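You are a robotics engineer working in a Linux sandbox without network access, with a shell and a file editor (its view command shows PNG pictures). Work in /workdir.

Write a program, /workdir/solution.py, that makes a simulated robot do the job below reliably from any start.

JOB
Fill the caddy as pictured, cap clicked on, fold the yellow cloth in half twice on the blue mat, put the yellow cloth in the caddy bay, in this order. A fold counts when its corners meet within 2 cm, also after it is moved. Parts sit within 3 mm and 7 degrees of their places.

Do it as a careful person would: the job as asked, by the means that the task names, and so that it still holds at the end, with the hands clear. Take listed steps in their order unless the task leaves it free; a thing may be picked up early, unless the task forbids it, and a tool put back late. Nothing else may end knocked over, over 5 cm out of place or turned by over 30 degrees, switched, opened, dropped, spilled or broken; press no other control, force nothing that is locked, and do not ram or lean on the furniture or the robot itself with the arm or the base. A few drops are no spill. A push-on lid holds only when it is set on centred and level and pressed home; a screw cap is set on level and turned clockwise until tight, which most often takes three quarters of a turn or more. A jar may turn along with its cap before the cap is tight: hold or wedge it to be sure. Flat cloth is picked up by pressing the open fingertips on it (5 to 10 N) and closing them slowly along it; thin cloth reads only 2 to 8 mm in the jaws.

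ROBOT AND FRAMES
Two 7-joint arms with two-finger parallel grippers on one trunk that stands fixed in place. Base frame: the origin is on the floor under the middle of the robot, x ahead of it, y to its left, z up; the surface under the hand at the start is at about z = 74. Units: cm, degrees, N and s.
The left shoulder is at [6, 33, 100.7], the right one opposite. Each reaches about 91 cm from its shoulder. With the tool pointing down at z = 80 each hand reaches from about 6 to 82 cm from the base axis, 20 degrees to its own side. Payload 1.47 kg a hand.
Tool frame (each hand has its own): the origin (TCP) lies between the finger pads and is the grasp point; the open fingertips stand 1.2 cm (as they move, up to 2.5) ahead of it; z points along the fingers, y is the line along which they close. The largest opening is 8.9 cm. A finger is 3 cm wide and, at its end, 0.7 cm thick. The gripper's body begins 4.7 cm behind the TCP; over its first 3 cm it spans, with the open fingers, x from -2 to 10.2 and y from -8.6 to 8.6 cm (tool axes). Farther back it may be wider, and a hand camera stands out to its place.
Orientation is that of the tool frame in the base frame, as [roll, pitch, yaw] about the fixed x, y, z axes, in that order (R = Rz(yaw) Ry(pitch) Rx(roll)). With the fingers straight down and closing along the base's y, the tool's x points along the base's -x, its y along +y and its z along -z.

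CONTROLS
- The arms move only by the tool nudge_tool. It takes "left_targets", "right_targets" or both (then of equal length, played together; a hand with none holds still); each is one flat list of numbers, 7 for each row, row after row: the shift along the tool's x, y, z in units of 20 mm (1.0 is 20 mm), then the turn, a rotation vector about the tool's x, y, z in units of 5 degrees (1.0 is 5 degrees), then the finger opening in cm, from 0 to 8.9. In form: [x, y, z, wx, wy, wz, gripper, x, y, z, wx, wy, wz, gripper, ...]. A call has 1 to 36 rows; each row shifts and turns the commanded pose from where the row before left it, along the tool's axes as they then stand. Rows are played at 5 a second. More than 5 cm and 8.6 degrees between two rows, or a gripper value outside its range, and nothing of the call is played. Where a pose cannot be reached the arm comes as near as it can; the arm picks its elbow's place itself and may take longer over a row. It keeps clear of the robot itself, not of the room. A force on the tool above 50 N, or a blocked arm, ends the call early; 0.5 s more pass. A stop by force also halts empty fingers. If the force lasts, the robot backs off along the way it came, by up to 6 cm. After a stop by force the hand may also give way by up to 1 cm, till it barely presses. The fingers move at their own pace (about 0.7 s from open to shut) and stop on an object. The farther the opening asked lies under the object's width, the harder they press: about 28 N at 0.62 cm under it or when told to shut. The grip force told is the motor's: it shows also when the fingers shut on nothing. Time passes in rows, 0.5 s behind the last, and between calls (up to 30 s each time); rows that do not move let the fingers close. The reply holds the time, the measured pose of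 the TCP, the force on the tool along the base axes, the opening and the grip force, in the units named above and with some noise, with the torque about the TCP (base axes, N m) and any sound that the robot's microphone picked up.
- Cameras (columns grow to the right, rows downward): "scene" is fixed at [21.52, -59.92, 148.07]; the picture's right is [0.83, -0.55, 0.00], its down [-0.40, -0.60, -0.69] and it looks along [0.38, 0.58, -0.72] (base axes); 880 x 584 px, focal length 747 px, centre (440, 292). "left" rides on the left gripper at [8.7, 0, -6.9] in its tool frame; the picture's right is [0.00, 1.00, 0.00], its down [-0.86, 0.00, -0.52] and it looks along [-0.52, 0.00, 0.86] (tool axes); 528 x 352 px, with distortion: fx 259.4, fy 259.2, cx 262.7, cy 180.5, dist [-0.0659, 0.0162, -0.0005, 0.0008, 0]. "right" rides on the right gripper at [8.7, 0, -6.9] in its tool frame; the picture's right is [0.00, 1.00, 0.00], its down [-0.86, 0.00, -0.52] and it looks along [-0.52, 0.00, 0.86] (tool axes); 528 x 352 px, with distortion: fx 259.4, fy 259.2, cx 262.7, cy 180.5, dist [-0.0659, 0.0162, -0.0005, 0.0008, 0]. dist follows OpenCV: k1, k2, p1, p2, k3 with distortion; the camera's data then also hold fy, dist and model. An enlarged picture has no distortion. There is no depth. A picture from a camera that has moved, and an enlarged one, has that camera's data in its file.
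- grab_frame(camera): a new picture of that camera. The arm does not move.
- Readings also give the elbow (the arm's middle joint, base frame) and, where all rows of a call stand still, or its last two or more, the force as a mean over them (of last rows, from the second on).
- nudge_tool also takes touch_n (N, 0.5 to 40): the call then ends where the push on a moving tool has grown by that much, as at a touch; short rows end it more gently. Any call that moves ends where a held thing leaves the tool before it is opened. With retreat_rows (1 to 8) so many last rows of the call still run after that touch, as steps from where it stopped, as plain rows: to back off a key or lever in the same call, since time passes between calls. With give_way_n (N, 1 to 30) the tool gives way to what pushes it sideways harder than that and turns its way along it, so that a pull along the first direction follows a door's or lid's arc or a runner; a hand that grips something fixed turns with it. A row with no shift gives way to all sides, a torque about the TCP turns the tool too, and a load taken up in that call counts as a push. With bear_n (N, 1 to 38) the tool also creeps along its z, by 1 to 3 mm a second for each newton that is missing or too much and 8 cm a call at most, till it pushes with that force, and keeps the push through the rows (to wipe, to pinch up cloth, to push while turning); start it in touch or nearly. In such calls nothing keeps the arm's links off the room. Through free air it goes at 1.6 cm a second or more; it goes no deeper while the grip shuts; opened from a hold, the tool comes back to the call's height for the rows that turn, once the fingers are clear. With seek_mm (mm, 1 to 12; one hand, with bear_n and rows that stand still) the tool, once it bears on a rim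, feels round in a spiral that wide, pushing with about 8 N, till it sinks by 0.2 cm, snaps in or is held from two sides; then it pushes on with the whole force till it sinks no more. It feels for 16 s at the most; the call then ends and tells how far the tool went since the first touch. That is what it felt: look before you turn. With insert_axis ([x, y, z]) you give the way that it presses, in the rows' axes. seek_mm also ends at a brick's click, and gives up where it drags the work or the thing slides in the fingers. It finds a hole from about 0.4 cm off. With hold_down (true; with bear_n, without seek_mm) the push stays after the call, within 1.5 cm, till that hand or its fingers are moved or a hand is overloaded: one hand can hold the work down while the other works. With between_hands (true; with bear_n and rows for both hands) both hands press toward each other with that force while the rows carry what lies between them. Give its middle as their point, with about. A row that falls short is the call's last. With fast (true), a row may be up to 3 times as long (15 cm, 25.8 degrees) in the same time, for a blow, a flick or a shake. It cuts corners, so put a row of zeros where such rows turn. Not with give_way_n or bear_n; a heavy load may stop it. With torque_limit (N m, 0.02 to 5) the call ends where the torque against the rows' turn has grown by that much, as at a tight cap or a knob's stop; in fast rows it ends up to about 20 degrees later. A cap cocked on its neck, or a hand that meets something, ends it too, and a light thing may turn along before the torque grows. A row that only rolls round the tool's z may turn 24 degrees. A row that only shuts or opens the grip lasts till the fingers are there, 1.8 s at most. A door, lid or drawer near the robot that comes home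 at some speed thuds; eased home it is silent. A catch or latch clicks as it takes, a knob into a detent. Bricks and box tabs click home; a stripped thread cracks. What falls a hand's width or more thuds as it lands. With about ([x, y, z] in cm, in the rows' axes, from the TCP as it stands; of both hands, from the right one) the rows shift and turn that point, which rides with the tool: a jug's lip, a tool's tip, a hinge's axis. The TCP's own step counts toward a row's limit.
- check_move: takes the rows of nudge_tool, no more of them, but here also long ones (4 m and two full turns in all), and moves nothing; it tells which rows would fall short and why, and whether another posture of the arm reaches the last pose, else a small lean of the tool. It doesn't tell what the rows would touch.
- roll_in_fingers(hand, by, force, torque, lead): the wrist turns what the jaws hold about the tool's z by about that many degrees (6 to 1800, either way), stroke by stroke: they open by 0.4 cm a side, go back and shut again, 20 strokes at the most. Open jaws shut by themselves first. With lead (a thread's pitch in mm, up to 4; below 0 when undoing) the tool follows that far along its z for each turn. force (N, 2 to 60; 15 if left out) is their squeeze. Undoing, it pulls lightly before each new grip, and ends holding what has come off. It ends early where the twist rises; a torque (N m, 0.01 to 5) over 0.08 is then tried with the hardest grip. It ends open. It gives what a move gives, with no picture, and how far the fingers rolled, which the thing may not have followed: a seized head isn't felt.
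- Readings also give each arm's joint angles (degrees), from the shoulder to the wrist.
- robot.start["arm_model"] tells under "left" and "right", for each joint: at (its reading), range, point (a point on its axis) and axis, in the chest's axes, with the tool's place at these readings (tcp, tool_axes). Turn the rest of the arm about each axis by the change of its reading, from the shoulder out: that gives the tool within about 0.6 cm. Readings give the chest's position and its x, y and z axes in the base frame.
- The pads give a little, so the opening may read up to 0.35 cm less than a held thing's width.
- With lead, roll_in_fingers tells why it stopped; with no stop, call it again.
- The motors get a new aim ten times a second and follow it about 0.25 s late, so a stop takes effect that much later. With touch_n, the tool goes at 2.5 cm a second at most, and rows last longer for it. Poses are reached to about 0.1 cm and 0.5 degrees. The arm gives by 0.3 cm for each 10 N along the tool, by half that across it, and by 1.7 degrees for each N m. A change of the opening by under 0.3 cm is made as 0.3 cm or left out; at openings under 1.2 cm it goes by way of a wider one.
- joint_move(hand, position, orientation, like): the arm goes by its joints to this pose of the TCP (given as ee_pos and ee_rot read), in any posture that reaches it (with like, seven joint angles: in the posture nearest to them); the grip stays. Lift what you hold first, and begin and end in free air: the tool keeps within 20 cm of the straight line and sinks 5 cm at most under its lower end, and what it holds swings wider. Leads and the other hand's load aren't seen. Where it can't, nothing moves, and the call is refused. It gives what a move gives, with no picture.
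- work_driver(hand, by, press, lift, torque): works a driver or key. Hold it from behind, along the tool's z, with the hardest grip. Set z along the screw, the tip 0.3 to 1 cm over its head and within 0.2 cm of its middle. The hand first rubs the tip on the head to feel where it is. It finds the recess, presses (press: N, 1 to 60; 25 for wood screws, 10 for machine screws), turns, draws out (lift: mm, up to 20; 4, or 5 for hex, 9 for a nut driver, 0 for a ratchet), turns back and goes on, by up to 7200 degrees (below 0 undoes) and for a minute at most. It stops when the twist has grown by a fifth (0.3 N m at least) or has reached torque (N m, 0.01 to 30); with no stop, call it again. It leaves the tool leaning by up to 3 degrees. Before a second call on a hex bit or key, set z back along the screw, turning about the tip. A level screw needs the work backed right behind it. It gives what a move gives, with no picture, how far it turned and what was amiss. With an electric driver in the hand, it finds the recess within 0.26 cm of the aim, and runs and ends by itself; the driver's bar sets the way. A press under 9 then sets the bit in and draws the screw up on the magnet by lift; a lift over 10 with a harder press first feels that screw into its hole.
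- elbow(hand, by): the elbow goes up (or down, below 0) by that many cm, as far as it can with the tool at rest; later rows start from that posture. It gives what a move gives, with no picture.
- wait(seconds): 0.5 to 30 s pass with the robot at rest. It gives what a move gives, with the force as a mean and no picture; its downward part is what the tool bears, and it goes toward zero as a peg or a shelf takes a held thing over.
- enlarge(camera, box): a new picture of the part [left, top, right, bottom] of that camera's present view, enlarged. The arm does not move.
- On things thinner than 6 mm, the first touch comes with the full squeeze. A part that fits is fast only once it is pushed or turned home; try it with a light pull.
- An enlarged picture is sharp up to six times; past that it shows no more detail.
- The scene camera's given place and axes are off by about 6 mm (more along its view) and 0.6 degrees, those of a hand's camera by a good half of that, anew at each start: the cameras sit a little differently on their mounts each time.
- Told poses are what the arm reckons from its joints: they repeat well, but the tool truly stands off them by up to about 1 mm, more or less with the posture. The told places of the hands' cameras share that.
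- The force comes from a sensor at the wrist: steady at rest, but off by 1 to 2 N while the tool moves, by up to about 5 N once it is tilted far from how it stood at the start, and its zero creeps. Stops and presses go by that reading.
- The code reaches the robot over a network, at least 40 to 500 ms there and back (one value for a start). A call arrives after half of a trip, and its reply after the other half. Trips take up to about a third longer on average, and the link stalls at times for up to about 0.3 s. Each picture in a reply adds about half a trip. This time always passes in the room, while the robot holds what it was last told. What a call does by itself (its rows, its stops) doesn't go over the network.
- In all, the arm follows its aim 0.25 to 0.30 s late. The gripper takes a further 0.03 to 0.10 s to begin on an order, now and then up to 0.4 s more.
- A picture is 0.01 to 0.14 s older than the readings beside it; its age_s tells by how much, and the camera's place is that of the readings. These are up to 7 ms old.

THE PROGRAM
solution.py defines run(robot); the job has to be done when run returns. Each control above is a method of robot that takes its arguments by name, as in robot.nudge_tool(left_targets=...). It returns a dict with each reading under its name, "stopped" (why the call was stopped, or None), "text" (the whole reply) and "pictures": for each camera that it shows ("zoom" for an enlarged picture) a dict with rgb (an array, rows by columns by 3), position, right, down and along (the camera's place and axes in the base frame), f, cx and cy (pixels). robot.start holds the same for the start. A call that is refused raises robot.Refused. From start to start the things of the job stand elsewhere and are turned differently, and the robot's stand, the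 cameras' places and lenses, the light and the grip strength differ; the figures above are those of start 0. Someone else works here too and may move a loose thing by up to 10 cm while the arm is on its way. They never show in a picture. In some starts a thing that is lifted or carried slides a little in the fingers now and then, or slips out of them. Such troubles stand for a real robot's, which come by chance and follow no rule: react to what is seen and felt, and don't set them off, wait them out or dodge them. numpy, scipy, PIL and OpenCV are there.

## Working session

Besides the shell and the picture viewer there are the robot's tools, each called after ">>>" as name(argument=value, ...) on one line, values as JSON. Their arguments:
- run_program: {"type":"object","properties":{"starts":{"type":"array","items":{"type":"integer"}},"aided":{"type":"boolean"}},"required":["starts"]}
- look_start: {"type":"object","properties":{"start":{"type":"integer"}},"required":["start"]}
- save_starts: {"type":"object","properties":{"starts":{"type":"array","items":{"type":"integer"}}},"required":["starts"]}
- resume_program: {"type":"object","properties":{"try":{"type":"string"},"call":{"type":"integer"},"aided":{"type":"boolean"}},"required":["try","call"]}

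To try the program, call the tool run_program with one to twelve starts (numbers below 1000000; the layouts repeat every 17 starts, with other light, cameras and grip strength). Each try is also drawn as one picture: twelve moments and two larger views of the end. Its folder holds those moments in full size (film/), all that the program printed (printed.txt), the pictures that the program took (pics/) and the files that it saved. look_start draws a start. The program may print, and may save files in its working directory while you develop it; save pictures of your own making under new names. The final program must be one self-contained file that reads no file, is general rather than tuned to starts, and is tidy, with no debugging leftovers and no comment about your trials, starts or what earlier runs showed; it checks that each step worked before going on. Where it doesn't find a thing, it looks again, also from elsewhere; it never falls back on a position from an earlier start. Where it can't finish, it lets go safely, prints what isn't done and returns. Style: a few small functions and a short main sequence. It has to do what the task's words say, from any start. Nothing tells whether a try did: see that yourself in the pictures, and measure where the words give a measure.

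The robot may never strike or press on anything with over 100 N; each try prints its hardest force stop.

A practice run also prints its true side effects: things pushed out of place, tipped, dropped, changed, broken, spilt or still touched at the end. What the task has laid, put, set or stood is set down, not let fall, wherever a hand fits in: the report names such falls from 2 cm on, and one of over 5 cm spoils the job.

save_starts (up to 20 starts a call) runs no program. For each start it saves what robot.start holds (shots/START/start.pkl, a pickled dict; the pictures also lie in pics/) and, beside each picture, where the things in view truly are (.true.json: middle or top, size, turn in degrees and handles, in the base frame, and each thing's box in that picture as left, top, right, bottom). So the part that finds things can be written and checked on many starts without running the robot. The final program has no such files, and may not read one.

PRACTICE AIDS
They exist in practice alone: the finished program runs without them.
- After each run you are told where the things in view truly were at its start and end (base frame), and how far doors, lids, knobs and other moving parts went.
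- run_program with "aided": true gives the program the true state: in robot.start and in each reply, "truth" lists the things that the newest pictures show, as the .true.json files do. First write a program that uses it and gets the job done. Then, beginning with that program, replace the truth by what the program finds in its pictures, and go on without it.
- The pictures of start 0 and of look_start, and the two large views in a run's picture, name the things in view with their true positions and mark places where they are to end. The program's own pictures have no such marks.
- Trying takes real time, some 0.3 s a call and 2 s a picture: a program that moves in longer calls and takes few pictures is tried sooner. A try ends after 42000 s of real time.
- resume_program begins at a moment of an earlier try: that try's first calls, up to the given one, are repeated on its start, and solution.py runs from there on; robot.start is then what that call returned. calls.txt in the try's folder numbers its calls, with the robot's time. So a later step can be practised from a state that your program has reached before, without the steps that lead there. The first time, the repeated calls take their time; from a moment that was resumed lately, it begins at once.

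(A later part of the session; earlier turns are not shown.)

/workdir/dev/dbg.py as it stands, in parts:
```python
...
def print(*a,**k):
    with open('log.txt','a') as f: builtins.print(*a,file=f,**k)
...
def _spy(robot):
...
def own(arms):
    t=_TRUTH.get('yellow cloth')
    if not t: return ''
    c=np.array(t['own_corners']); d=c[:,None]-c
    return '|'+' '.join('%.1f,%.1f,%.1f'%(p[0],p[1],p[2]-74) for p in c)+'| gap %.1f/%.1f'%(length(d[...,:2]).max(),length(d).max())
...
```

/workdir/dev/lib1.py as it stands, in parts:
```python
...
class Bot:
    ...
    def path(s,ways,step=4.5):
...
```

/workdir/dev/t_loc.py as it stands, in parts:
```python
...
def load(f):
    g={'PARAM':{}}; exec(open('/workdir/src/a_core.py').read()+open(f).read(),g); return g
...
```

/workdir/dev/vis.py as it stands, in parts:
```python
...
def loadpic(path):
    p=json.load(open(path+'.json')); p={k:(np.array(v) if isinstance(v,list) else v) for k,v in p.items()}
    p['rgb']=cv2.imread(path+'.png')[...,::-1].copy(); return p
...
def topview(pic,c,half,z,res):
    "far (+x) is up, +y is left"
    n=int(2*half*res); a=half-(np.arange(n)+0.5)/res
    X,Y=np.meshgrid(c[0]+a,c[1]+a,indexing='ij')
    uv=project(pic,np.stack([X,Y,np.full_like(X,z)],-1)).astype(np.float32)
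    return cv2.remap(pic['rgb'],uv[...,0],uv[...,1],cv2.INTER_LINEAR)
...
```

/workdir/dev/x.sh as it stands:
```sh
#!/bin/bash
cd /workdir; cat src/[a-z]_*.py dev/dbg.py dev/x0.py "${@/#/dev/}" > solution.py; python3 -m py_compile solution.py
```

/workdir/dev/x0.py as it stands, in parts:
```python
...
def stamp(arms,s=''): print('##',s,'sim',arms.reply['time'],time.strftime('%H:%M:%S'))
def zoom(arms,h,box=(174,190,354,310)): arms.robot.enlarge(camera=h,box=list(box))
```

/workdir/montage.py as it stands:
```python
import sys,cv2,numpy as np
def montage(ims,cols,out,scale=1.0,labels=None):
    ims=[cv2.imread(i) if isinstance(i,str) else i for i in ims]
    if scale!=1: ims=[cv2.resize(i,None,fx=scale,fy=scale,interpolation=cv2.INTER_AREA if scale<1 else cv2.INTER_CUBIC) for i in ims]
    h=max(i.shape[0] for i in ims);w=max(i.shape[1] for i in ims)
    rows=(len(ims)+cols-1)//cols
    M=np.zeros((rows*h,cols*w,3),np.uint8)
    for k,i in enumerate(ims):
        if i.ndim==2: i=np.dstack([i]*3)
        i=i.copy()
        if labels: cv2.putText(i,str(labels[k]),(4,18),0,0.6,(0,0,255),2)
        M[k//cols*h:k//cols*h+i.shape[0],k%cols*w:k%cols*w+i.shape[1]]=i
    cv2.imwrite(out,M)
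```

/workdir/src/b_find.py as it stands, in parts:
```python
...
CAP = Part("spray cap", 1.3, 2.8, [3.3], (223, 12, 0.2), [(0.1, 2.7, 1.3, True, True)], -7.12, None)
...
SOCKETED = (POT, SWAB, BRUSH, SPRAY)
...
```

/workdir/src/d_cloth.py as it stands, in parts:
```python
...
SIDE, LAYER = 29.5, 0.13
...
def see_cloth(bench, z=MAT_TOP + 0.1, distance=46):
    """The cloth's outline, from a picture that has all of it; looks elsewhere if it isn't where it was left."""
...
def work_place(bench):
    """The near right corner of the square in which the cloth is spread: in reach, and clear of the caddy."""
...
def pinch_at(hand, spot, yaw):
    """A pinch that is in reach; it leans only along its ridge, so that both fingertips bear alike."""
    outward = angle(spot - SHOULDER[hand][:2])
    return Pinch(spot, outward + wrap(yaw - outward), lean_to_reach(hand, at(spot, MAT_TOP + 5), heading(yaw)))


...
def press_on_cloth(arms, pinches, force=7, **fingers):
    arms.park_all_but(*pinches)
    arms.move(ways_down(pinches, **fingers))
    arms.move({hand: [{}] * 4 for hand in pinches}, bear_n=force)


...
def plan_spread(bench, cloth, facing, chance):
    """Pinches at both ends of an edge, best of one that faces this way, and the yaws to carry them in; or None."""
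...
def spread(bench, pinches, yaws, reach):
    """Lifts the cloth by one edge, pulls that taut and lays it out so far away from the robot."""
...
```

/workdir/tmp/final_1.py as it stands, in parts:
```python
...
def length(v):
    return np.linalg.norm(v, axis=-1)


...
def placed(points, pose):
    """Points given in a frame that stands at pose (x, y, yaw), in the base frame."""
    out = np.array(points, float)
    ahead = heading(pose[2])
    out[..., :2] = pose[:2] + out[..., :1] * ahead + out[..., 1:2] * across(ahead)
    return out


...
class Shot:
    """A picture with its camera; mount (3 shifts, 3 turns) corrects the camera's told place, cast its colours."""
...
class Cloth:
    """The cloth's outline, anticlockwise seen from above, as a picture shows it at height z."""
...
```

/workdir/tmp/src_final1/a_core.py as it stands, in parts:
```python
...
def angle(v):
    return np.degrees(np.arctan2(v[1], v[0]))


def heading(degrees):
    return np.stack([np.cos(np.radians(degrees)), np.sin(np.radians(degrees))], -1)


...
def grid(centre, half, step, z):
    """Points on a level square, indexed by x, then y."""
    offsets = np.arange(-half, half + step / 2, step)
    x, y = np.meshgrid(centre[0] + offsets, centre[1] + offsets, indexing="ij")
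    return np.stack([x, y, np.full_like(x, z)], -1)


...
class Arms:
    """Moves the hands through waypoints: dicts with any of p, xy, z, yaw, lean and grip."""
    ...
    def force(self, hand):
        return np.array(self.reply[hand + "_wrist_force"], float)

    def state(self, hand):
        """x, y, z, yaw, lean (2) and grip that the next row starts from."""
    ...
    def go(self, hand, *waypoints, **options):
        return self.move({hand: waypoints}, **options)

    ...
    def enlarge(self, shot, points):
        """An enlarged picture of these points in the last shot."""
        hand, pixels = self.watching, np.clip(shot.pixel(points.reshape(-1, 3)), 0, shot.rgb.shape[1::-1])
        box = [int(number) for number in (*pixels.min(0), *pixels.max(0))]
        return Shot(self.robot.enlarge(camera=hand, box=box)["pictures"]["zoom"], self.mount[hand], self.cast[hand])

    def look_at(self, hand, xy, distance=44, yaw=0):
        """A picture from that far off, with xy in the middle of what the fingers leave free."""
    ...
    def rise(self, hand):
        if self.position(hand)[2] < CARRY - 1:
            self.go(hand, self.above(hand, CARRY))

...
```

View /workdir/tmp/s102.png

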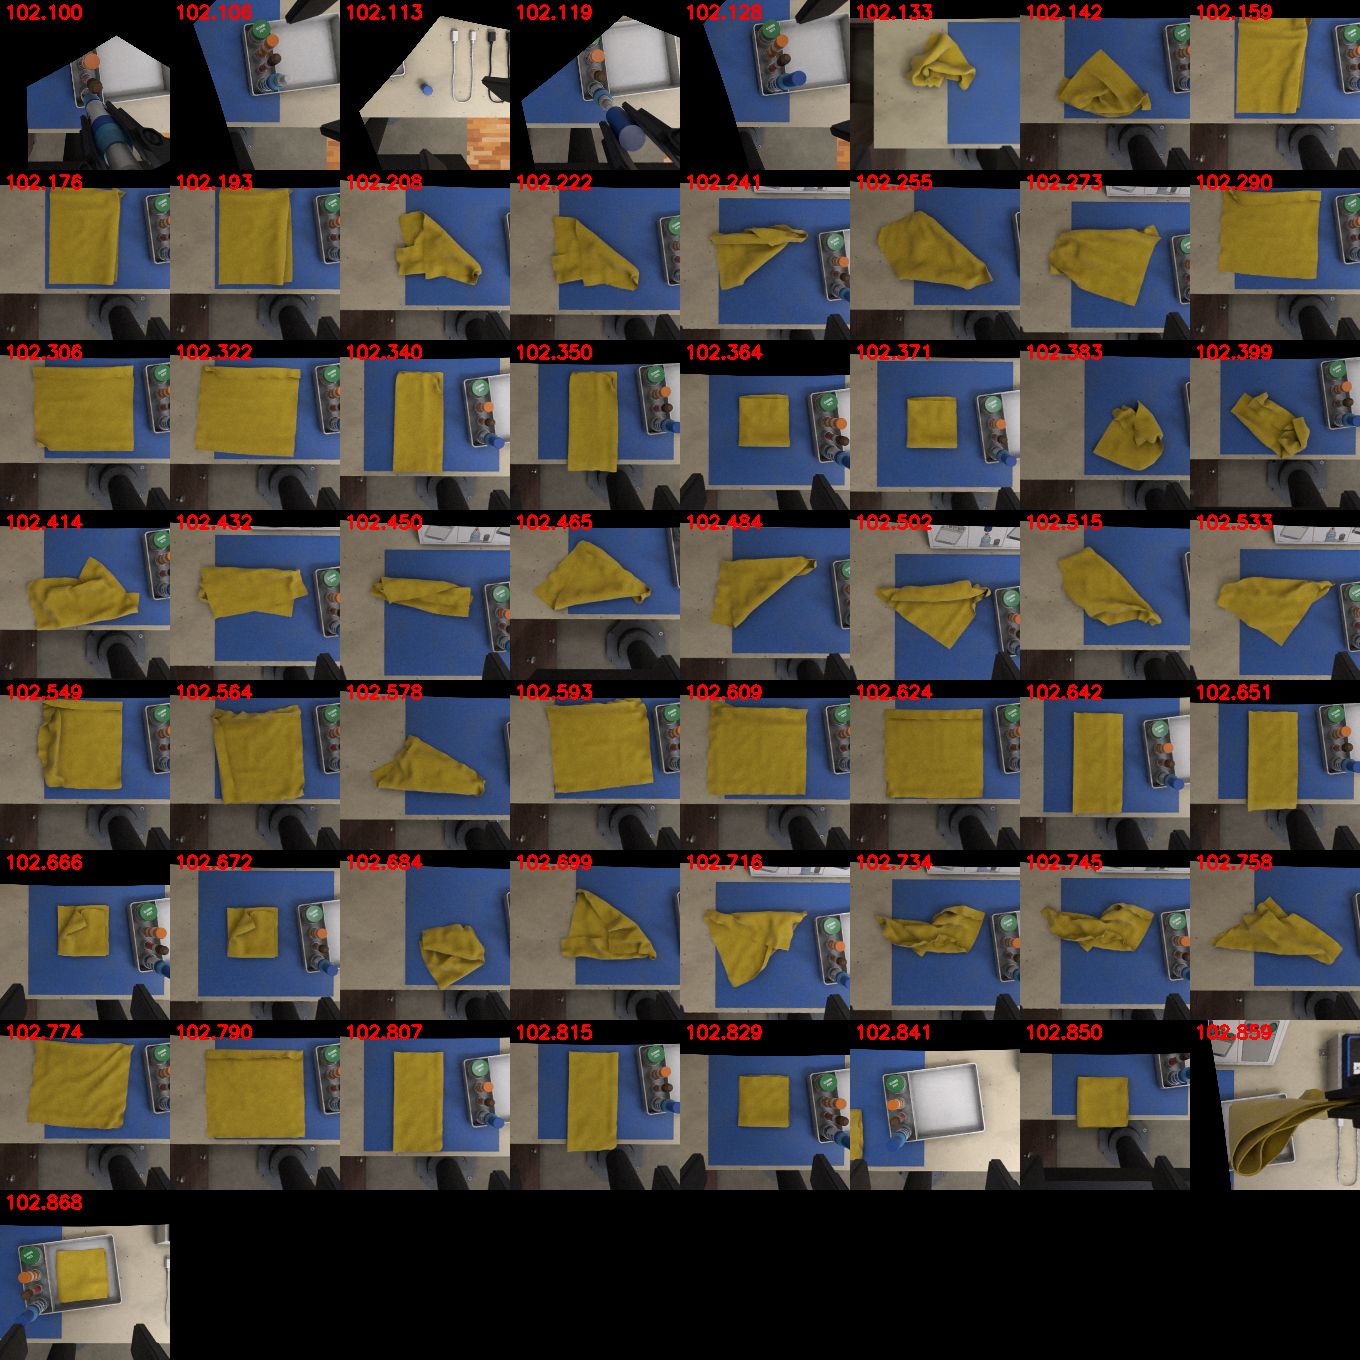

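View /workdir/tmp/s110.png

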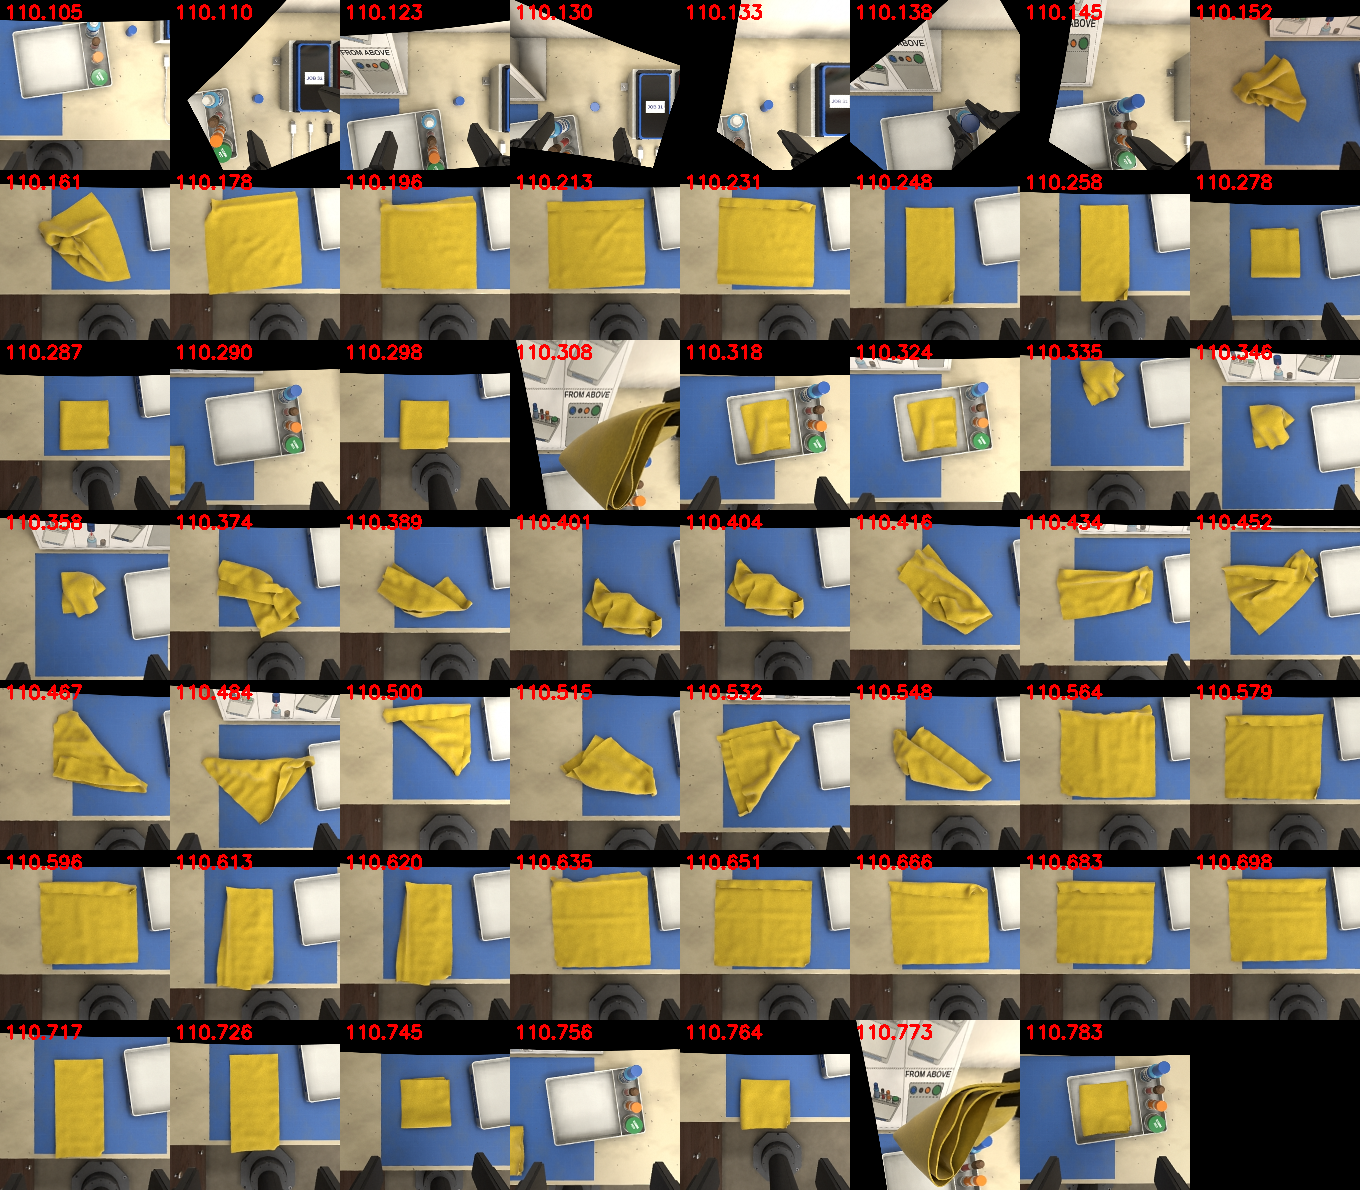

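```bash
cd /workdir; ls runs/056_start110/pics | grep -i zoom | grep png; python3 - <<'E'
import sys,glob; sys.path.insert(0,'dev')
import cv2
from montage import montage
fs=sorted(glob.glob('runs/056_start110/pics/*zoom.png'))
ims=[cv2.resize(cv2.imread(f),(440,440)) for f in fs]
ims+= [cv2.resize(cv2.imread(glob.glob('runs/056_start110/pics/%03d_*.png'%n)[0]),(440,440)) for n in (726,764,773,783)]
montage(ims,4,'tmp/z.png',1,[f.split('/')[-1] for f in fs]+['726','764','773','783'])
E
sed -n 1,30p dev/montage.py; ls dev
```

```text
279_zoom.png
319_zoom.png
746_zoom.png
784_zoom.png
b.sh
data.py
dbg.py
dry.py
e1.py
e10.py
e11.py
e12.py
e13.py
e14.py
e15.py
e16.py
e17.py
e18.py
e19.py
e2.py
e20.py
e3.py
e4.py
e5.py
e6.py
e7.py
e8.py
e9.py
ed.py
f1.py
f2.py
final.py
fl.sh
heaps.py
heaps2.py
heaps3.py
k1.py
k2.py
kin.py
last.sh
lastn.sh
lg.sh
lib0.py
lib1.py
lib2.py
lib3.py
lib4.py
lib5.py
lint.py
m1.py
m2.py
m3.py
m4.py
m5.py
m6.py
mk.sh
mock.py
mon.py
old_b_find.txt
old_c_fill.txt
old_d_cloth.txt
old_d_cloth2.txt
old_d_cloth3.txt
old_d_cloth4.txt
pairs.py
pairs2.py
pairs3.py
pairs4.py
r0.py
r1.py
r2.py
rounds.py
seq.py
shear.py
slides.py
story.py
sum.sh
t_cls.py
t_drop.py
t_flat.py
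t_fr.py
t_lie.py
t_loc.py
t_plan.py
t_turn.py
t_wide.py
tab.py
v.py
vis.py
x.sh
x0.py
x1.py
x2.py
zs.pysed: can't read dev/montage.py: No such file or directory
```

View /workdir/tmp/z.png

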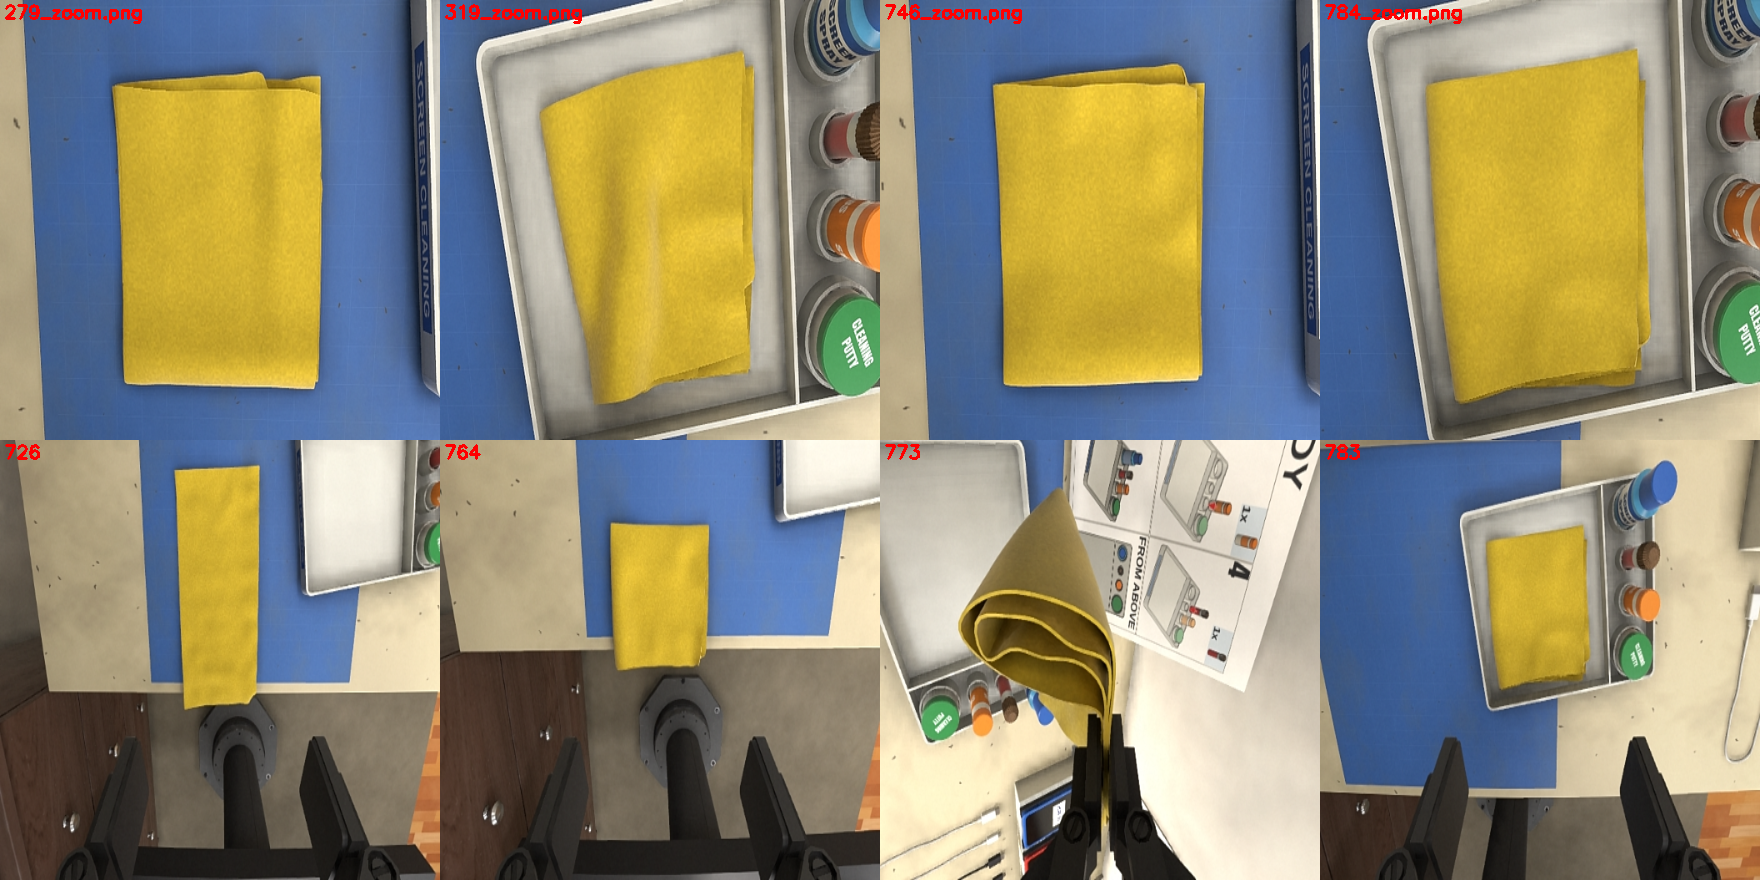

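View /workdir/tmp/s108.png

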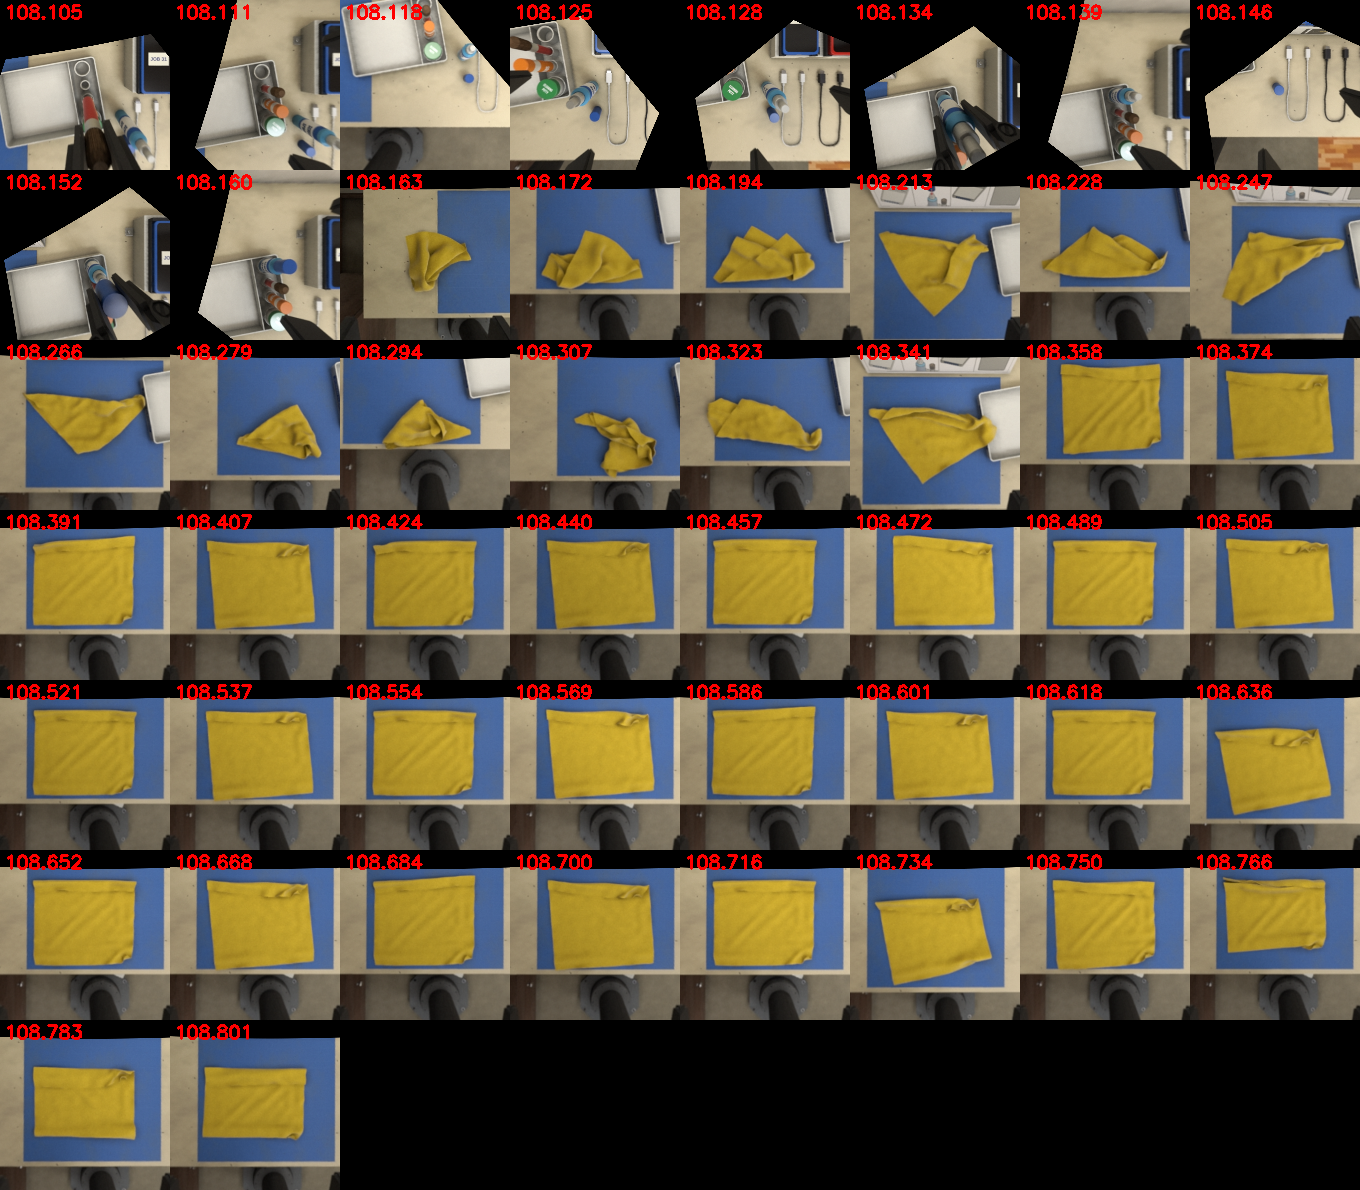

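```bash
cd /workdir; cat dev/vis.py | head -60; cat > dev/corners.py <<'E'
import sys,glob; sys.path.insert(0,'/workdir'); sys.path.insert(0,'/workdir/dev')
from vis import *
from montage import montage
import importlib.util
spec=importlib.util.spec_from_file_location('S','/workdir/tmp/final_1.py'); S=importlib.util.module_from_spec(spec); spec.loader.exec_module(S)
# corners.py run:start:n,n,n ... : the four corners of the cloth, enlarged
ims=[];lab=[]
for a in sys.argv[1:]:
    run,s,ns=a.split(':'); d=f'/workdir/runs/{run}_start{s}'
    for n in ns.split(','):
        f=glob.glob(d+'/pics/%03d_*.png'%int(n))[0]; p=loadpic(f[:-4]); r=p['along']-0.2*p['down']; c=p['position']+r*(74-p['position'][2])/r[2]
        C=S.Cloth(S.Shot(p,np.zeros(6)),c[:2],74.2)
        for sx,sy,nm in ((1,1,'FL'),(1,-1,'FR'),(-1,1,'NL'),(-1,-1,'NR')):
            q=S.placed([sx*(C.depth/2-3),sy*(C.width/2-3),74.2],np.r_[C.middle,C.turn])
            ims.append(topview(p,q,5.5,74.2,15)[:165,:165,::-1].copy()); lab.append(f'{s}.{n}{nm}')
montage(ims,8,'/workdir/tmp/m.png',1,lab)
E
python3 dev/corners.py 056:110:178,196,213,231,564,579,596,651,666,683,698 056:108:358,374,391,407 056:102:306,322,624
```

```text
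import cv2, numpy as np, pickle, json
def loadpic(path):
    p=json.load(open(path+'.json')); p={k:(np.array(v) if isinstance(v,list) else v) for k,v in p.items()}
    p['rgb']=cv2.imread(path+'.png')[...,::-1].copy(); return p
def project(pic,P):
    P=np.asarray(P,float); d=P-pic['position']
    z=d@pic['along']; x=d@pic['right']/z; y=d@pic['down']/z
    if 'dist' in pic:
        k1,k2,p1,p2,k3=pic['dist']; r2=x*x+y*y; g=1+k1*r2+k2*r2*r2+k3*r2**3
        x,y=x*g+2*p1*x*y+p2*(r2+2*x*x), y*g+p1*(r2+2*y*y)+2*p2*x*y
    return np.stack([pic['cx']+pic['f']*x,pic['cy']+pic.get('fy',pic['f'])*y],-1)
def topview(pic,c,half,z,res):
    "far (+x) is up, +y is left"
    n=int(2*half*res); a=half-(np.arange(n)+0.5)/res
    X,Y=np.meshgrid(c[0]+a,c[1]+a,indexing='ij')
    uv=project(pic,np.stack([X,Y,np.full_like(X,z)],-1)).astype(np.float32)
    return cv2.remap(pic['rgb'],uv[...,0],uv[...,1],cv2.INTER_LINEAR)
def truth(i):
    T={}
    for c in ['scene','left','right']:
        for t in json.load(open(f'/workdir/shots/{i}/pics/000_{c}.true.json'))['things']: T[t['name']]=t
    return T
```

View /workdir/tmp/m.png

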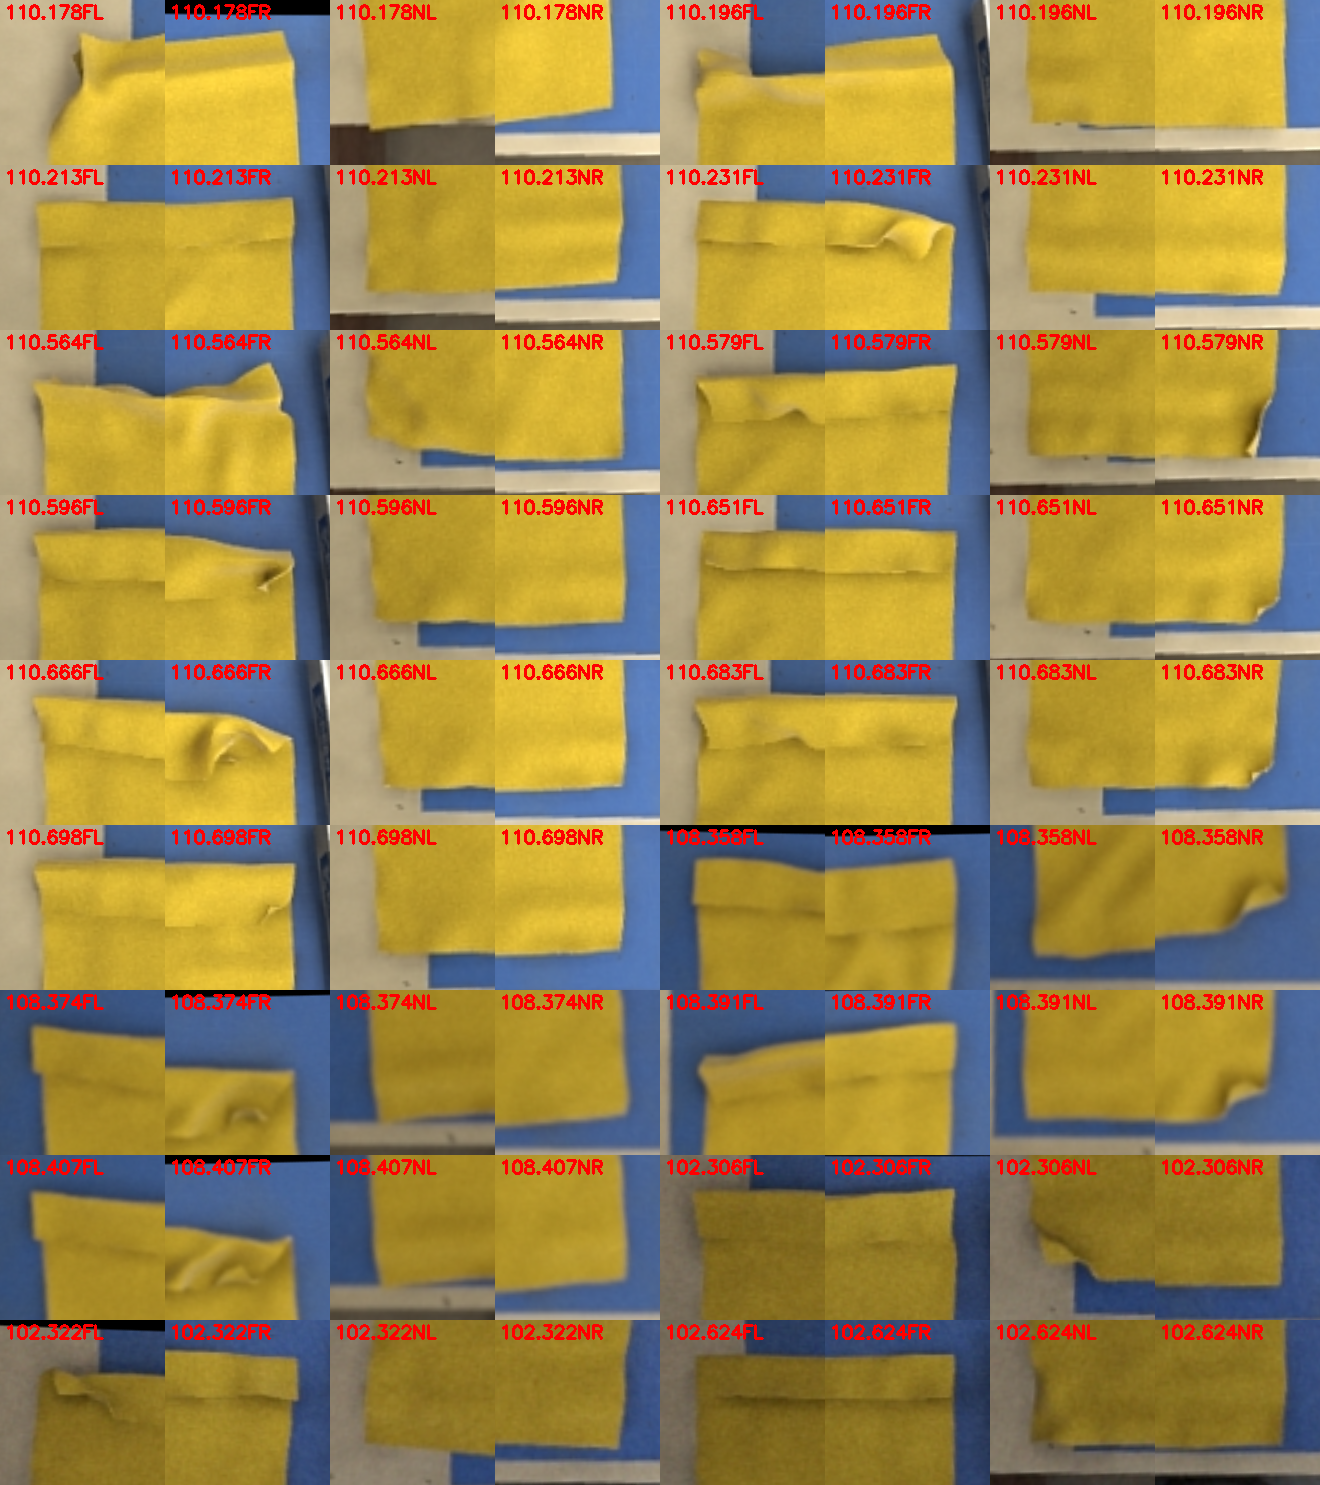

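```bash
cd /workdir; ls runs | sed 's/_start.*//' | uniq -c | tail -32 | tr '\n' ';'; echo; cat dev/rounds.py; grep -h "SEE\|SPREAD\|DRAW\|DRAG\|FOLD1\|UPSET" runs/055_start16/log.txt | head -12 | cut -c1-330; cat dev/dbg.py | head -60
```

```text
      1 025;      1 026;      1 027;      1 028;      1 029;      1 030;      6 031;      8 032;      1 033;     12 034;      1 035;     12 036;      1 037;      1 038;      1 039;     12 040;     12 041;     12 042;     12 043;     12 044;     12 045;     12 046;      6 047;     12 048;      1 049;      1 050;      1 051;     12 052;      1 053;     12 054;      1 055;     12 056;
import sys,glob,re; sys.path.insert(0,'/workdir'); sys.path.insert(0,'/workdir/dev')
from vis import *
from montage import montage
# rounds.py run:start:first ... : the picture before each round, true corners (blue, numbered), pinches (red)
ims=[];lab=[];px=200;half=20;R=px/half/2
for a in sys.argv[1:]:
    run,s,first=a.split(':'); d=f'/workdir/runs/{run}_start{s}'
    fs=[f for f in sorted(glob.glob(d+'/pics/*.png')) if '/000_' not in f and f.endswith(('left.png','right.png'))]; n=0
    for l in open(d+'/log.txt'):
        if ' SEE ' in l: see=l
        if re.match('SPREAD|DRAW|DRAG|FOLD1',l):
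            n+=1
            if n<=int(first): continue
            c=np.array(re.search(r'SEE \[\s*(\S+)\s+(\S+?)\s*\]',see).groups(),float); f=fs[int(re.search(r'#(\d+)',see)[1])]
            im=topview(loadpic(f[:-4]),c,half,74.2,R)[:px,:px,::-1].copy(); P=lambda q:(int((half-(q[1]-c[1]))*R),int((half-(q[0]-c[0]))*R))
            if '|' in see:
                for i,t in enumerate(see.split('|')[1].split()): q=[float(v) for v in t.split(',')]; cv2.circle(im,P(q),2,(0,0,0),-1); cv2.putText(im,str(i),P(q),0,0.45,(255,255,255),1)
            for m in re.finditer(r'spot=array\(\[\s*(\S+?)\s*,\s*(\S+?)\s*\]',l): cv2.circle(im,P([float(v) for v in m.groups()]),4,(0,0,255),2)
            ims.append(im); lab.append(f'{s}.{n} {l[:6]}')
montage(ims,7,'/workdir/tmp/m.png',1,lab)

import builtins, time
np.set_printoptions(precision=2, suppress=True, linewidth=250, legacy='1.25')
def print(*a,**k):
    with open('log.txt','a') as f: builtins.print(*a,file=f,**k)
_TRUTH={}; NPIC=[-1]; ROUNDS=[0]
def _spy(robot):
    class R:
        start=robot.start; Refused=robot.Refused
        def __getattr__(s,n):
            def f(**k):
                r=getattr(robot,n)(**k)
                if n=='grab_frame' and k['camera']!='scene': NPIC[0]+=1
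                for t in r.get('truth') or []: _TRUTH[t['name']]=t
                if r.get('stopped') and 'as much as was asked' not in r['stopped']: print('   !!',r['time'],r['stopped'][:110])
                for l in r.get('text','').split('\n'):
                    if l.startswith('heard') or 'out of reach' in l or 'short' in l: print('   !!',r.get('time'),l[:150])
                return r
            return f
    for t in robot.start.get('truth') or []: _TRUTH[t['name']]=t
    return R()
def truth(arms,name):
    for n,t in _TRUTH.items():
        if name in n: return [t.get('centre') or t.get('top'),t.get('yaw'),t.get('tilt')]
def own(arms):
    t=_TRUTH.get('yellow cloth')
    if not t: return ''
    c=np.array(t['own_corners']); d=c[:,None]-c
    return '|'+' '.join('%.1f,%.1f,%.1f'%(p[0],p[1],p[2]-74) for p in c)+'| gap %.1f/%.1f'%(length(d[...,:2]).max(),length(d).max())
PARAM={}
```

```bash
cd /workdir; cat > dev/kinks.py <<'E'
import sys,glob,pickle,os; sys.path.insert(0,'/workdir'); sys.path.insert(0,'/workdir/dev')
from vis import *
import importlib.util
from multiprocessing import Pool
spec=importlib.util.spec_from_file_location('S','/workdir/tmp/final_1.py'); S=importlib.util.module_from_spec(spec); spec.loader.exec_module(S)
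def one(d):
    out=[]
    for f in sorted(glob.glob(d+'/pics/*_right.png')+glob.glob(d+'/pics/*_left.png')):
        n=int(os.path.basename(f).split('_')[0])
        if n==0: continue
        im=cv2.imread(f)[::4,::4].astype(float)
        if (((np.minimum(im[...,2],im[...,1])-im[...,0])/(im[...,2]+15))>0.4).mean()<0.03: continue
        p=loadpic(f[:-4]); r=p['along']-0.2*p['down']; c=p['position']+r*(74-p['position'][2])/r[2]
        if abs(p['along'][2])<0.7 or p['position'][2]<100: continue
        try:
            C=S.Cloth(S.Shot(p,np.zeros(6)),c[:2],74.2)
            dev=[S.length(C.ring-S.placed([sx*C.depth/2,sy*C.width/2],np.r_[C.middle,C.turn])).min() for sx,sy in ((1,1),(1,-1),(-1,1),(-1,-1))]
            out.append((n,f,C.area,C.width,C.depth,C.fullness,dev,C.middle,C.turn))
        except Exception as e: pass
    return d,out
if __name__=='__main__':
    ds=[d for d in sorted(glob.glob('/workdir/runs/0*')) if int(os.path.basename(d)[:3])>=42]
    pickle.dump(dict(Pool(2).map(one,ds)),open('/workdir/tmp/outlines.pkl','wb'))
E
time timeout 560 python3 dev/kinks.py
```

```text
real	1m36.766s
user	2m29.529s
sys	0m32.057s
```

```bash
cd /workdir; python3 - <<'E'
import pickle,numpy as np
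D=pickle.load(open('tmp/outlines.pkl','rb'))
tot=0
for d,o in D.items():
    s=''
    k=0
    for n,f,a,w,dp,fu,dev,m,t in o:
        if a>690 and fu>0.93:
            bad=[nm for nm,v in zip(('NL','NR'),dev[2:]) if v>1.05]
            s+=' F' + (''.join('%s%.1f'%(nm,v) for nm,v in zip(('NL','NR'),dev[2:]) if v>1.05)+'#%d'%n if bad else ''); k+=bool(bad); tot+=1
        elif 13.5<w<16 and dp>28 and fu>0.93:
            bad=''.join('%s%.1f'%(nm,v) for nm,v in zip(('FL','FR','NL','NR'),dev) if v>1.0)
            s+=' S'+(bad+'#%d'%n if bad else ''); k+=bool(bad)
        elif 13<w<17 and 13<dp<17 and fu>0.88: s+=' P'
        else: s+=' .'
    if k: print(d.split('/')[-1],s[:260])
print(tot)
E
```

```text
045_start0  . . . FNR1.3#76 SFR1.1#96 S P P P P . P P
045_start1  . . . F SNR1.0#97 S P P P P . P P
045_start11  . . FNR1.7#55 . . FNL1.1#114 S S P P P . P P
045_start14  . . . FNR1.8#76 FNL1.4#95 FNR1.4#114 FNL1.1#132 FNR1.3#150 F S S P P P P . . .
045_start16  . . FNR1.7#54 F S S P P P P . P P
045_start4  . . FNR1.9#55 F S S P P P . P P
045_start7  . . FNR1.8#56 F F S S P P . P . P P
045_start8  . . FNR1.9#55 . . . FNR1.1#112 SFR1.3#131 SFR1.6#141 P P P P . P P
045_start9  . . . FNR2.6#75 FNL1.3NR1.2#95 F S SNL1.3#143 P P P P . P P
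046_start34  . . . . FNR1.1#206 S SNR1.1#235 P P P P . P
046_start40  . . FNR1.2#168 SNL1.4NR1.1#188 SNL1.4NR1.1#194 . . . . . . . . . . . . . . . .
046_start41  . . . FNL1.1#182 S SNR1.1#211 P P . . .
046_start42  . . . . . . . . F SFR2.1#254 SFR1.7#263 P P . . . FNR1.6#363 S SFR1.1#391 P P .
046_start45  . . FNR2.1#182 FNR1.9#197 F S S P P P . P
046_start47  . . . FNR1.5#181 FNL1.1#198 S S P P . . . . . .
046_start49  . . . FNR1.3#229 S S P P P P . P P . . . . . . FNR1.1#410 S SNR1.0#437 P P P P . P
046_start50  . . FNR2.0#173 F S S . . . . . F SNR1.4#314 SNR1.1#324 P P P P . .
048_start51  . . . . . . . FNR1.5#212 F SNR1.5#247 SNR1.5#257 P P P P . P P . . . . F F S S P P P P . P
048_start53  . . . . F S SFR1.2#227 P P . P . P
048_start57  . . . . . . . . . . . . . . . FNR2.4#324
048_start58  . . . . . . . . . . F F SFR1.0NL1.2#286 S P P . P . P
048_start59  . . FNR1.9#177 . . . . F S SNR1.2#267 P P P P . P
048_start60  . . . F SNR1.1#212 S P P P P . P
048_start61  . . FNR1.2#157 F S S P P P P . P
048_start63  . . . . . . . . F S SNR1.1#246 P P P P . P
052_start67  . . FNR2.1#220 F S S . . . . . . . . . . . . . . . . . . . . . . .
052_start68  . . . . . FNR1.3#215 F S S P P P P . P
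052_start72  . . FNR1.8#152 F S S P P P . P
052_start75  . . FNR2.1#155 F S S S P P . P . P P . . . . F S S S P P . P . .
052_start76  . . . . . . . . . FNR1.3#230 F S SNR1.3#275 P P P P . P P . . . . . . . . . . . . . .
052_start79  . . FNR1.4#194 F S S P P P . P
054_start0  . . . . . F F S SNR1.1#145 P P . . . . . . . . . . . . . .
054_start11  . . FNR1.6#56 F . . FNL1.5#132 S SNR1.2#163 P P . . . . . . F FNL1.4#303 S SNR1.2#331 P P . . . . .
054_start14  . . . F S S P P . . . . F SNR1.0#222 SFR1.0#228 . . . . F F F S S P P . . . F FNL1.8#425 F
054_start16  . . . F SNR1.1#96 S S . . . . . FNL1.4#193 S SNR1.6#221 SNR1.5#240 . . . . . . . . . . . . . . . . FNL2.0#401
054_start2  . . . . . FNL1.3#98 S S P P . . . . . . . . . . . . . . . . . . . . . . . . .
054_start3  . . . F S S P P . . . . . FNR1.2#219 F S S P P . . . . . . . . . . . .
054_start4  . . . F S S P P . . . . . . . . . . . . FNL1.4#265 S S P P . . . . . . . . . .
054_start5  . . . FNR1.4#72 FNL1.3#91 S S P P . P . P P . . . . . . . . . . . . . . . . . . . . . . . .
054_start8  . . FNR1.9#57 . FNR1.2#97 F S S P P P P . P P . . . . . . . F S S P P . . . . . . . . . .
054_start9  . . . . FNR1.5#95 F S S P P . . . . . . . . . . . . FNL1.6#319 F SFR1.2#353 SFR1.3NR1.4#362 P P .
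056_start101  . . . F S SNR1.0#207 P P . P . P
056_start102  . . . . . . . . . . . . F FNL2.2#306 F S SFL1.3#350 P P . . . . . . . . . . . . . . . . . . . . . F . F S SNR1.3#651 P P . . . . . . . . . F SNR1.1#807 SNR1.6#815 P P P P . P
056_start103  . . . F SNR1.0#217 S S P P P P . P
056_start105  . . FNR1.8#160 F S S P P . P . P
056_start106  . . FNR1.9#152 F S S P P P . P
056_start108  . . . . . . . . . . . . . . . . . . . . . . . FNR3.0#424 . FNR3.0#457 F FNR2.6#489 . FNR2.9#521 F FNR2.8#554 . . . FNR2.6#618 . . FNR2.9#652 . FNR2.4#684 . FNR2.5#716 . . . . . . . .
056_start109  . . FNR1.9#235 F S S P P . P . P
056_start110  . . . FNR1.9#178 . FNR1.3#213 F S SNR1.4#258 P P P P . . P . . . . . . . . . . . . . . . . . . . . . FNR2.3#579 F . . FNL1.4#635 FNR1.6#651 FNL1.3#666 FNR1.8#683 F SNR1.1#717 SNR1.7#726 P P P P . P
056_start112  . . . F S SNR1.1#268 P P . P . P
152
```

```bash
cd /workdir; cat dev/r2.py dev/x0.py; ls runs/056_start110/pics | grep png | sed -n '200,240p' | tr '\n' ' '; grep -n "grab_frame\|enlarge" runs/056_start110/calls.txt | sed -n '45,66p'; head -5 runs/056_start110/calls.txt; grep "grab_frame\|enlarge" runs/056_start108/calls.txt | sed -n '55,75p' | tr '\n' ';'
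```

```text
STOPS=lambda H,end:[(8.5,H+1.5,0),(8.5,H+0.3,0),(3,H-1,8),(end+1.5,0.62*H,18),(end-0.3,4.5,26),(end-0.4,1.6,30)]
def C(): return np.array(_TRUTH['yellow cloth']['own_corners'])
def W(arms,hands=HANDS): return ' '.join('%s w%.2f f%.0f Fz%.0f'%(h[0],arms.width(h),arms.reply[h+'_finger_force'],arms.force(h)[2]) for h in hands)
def strip():
    "left end, right end of the free edge; unit left; unit ahead"
    c=C()[:,:2]; o=np.argsort(c[:,1]); r,l=c[o[:2]].mean(0),c[o[2:]].mean(0); e=unit(l-r); return l,r,e,-across(e)
def tipat(q,z,yaw,lean,w=3):
    axes=tool_axes(yaw,lean); return at(q,z+1.5*abs(axes[2,0]))-axes[:,2]*fingertip(w)
def stamp(arms,s=''): print('##',s,'sim',arms.reply['time'],time.strftime('%H:%M:%S'))
def zoom(arms,h,box=(174,190,354,310)): arms.robot.enlarge(camera=h,box=list(box))
163:163 337.2 s grab_frame
178:178 372.6 s grab_frame
194:194 408.5 s grab_frame
210:210 449.4 s grab_frame
219:219 469.1 s grab_frame
237:237 510.6 s grab_frame
238:238 510.9 s enlarge
246:246 533.2 s grab_frame
248:248 536.5 s grab_frame
256:256 555.6 s grab_frame
265:265 575.1 s grab_frame
274:274 596.4 s grab_frame
275:275 596.9 s enlarge
280:280 604.0 s grab_frame
290:290 628.8 s grab_frame
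301:301 651.8 s grab_frame
312:312 675.0 s grab_frame
325:325 711.9 s grab_frame
327:327 714.1 s grab_frame
339:339 748.4 s grab_frame
341:341 749.5 s grab_frame
353:353 777.7 s grab_frame
1 3.4 s joint_move
2 7.7 s joint_move
3 10.4 s nudge_tool
4 10.5 s grab_frame
5 12.1 s nudge_tool
208 450.6 s grab_frame;224 489.6 s grab_frame;226 491.2 s grab_frame;238 521.7 s grab_frame;250 551.7 s grab_frame;252 553.5 s grab_frame;264 583.9 s grab_frame;277 615.6 s grab_frame;279 617.6 s grab_frame;294 653.3 s grab_frame;296 655.1 s grab_frame;312 696.6 s grab_frame;327 731.3 s grab_frame;343 771.0 s grab_frame;358 806.9 s grab_frame;374 846.4 s grab_frame;389 881.0 s grab_frame;405 919.7 s grab_frame;420 955.5 s grab_frame;436 993.7 s grab_frame;451 1028.1 s grab_frame;
```

```bash
cd /workdir; cat > dev/k3.py <<'E'
def setup(robot, mat, edge, near):
    b=object.__new__(Bench); b.arms=Arms(robot); b.loose={}; b.seated=[*SOCKETED,CAP]; b.mat=np.array(mat); b.edge=edge
    b.caddy=np.array(near,float); b.cloth=b.touched=work_place(b)+(13,SIDE/2); print('WORK',work_place(b)); return b
def closeup(b,q):
    s=b.arms.look_at('right',q,26); b.arms.enlarge(s,grid(q,5,10,74.3)); print('  close',q,own(b.arms)); stamp(b.arms)
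def again(b,c):
    spread(b,*plan_spread(b,c,180,lambda:0),24.5); return see_cloth(b)
def box_corner(c,sx,sy): return placed([sx*c.depth/2,sy*c.width/2],np.r_[c.middle,c.turn])
def iron(b,tip,out,force=6):
    arms=b.arms; start=tip-out*4.5
    p=pinch_at('right',start,angle(out)+90)
    press_on_cloth(arms,{'right':p},force,opening=1.3)
    here=arms.state('right')[:2]
    arms.go('right',*[dict(xy=here+out*(g-1.3)/2,grip=g) for g in np.arange(1.8,7.4,0.5)],{},bear_n=force)
    print('  ironed',arms.force('right'),own(arms)); arms.rise('right')
def run(robot):
    b=setup(_spy(robot),(70,3.5),49.5,(74,-17,-170,0,0)); c=see_cloth(b)
    closeup(b,box_corner(c,1,-1)+(-3,2)); c=again(b,c); tip=box_corner(c,-1,-1); closeup(b,tip+(2,2))
    iron(b,tip,heading(c.turn-135)); closeup(b,tip+(2,2)); c=again(b,see_cloth(b)); closeup(b,box_corner(c,1,-1)+(-3,2))
    c=again(b,c); closeup(b,box_corner(c,-1,-1)+(2,2))
E
grep -h "caddy" runs/054_start8/log.txt | tail -2 | cut -c1-200; grep -h LAYOUT runs/054_start8/log.txt; dev/x.sh k3.py
```

```text
  caddy True [  74.45  -17.42 -172.01   -0.51   -1.47] [[74.5, -17.4, 75.4], -172.0, 1]
LAYOUT 8 {'rounds': 17, 'attempts': 4, 'nofill': 1, 'redo': 'lay_in_bay'} edge 49.67499999999997
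```

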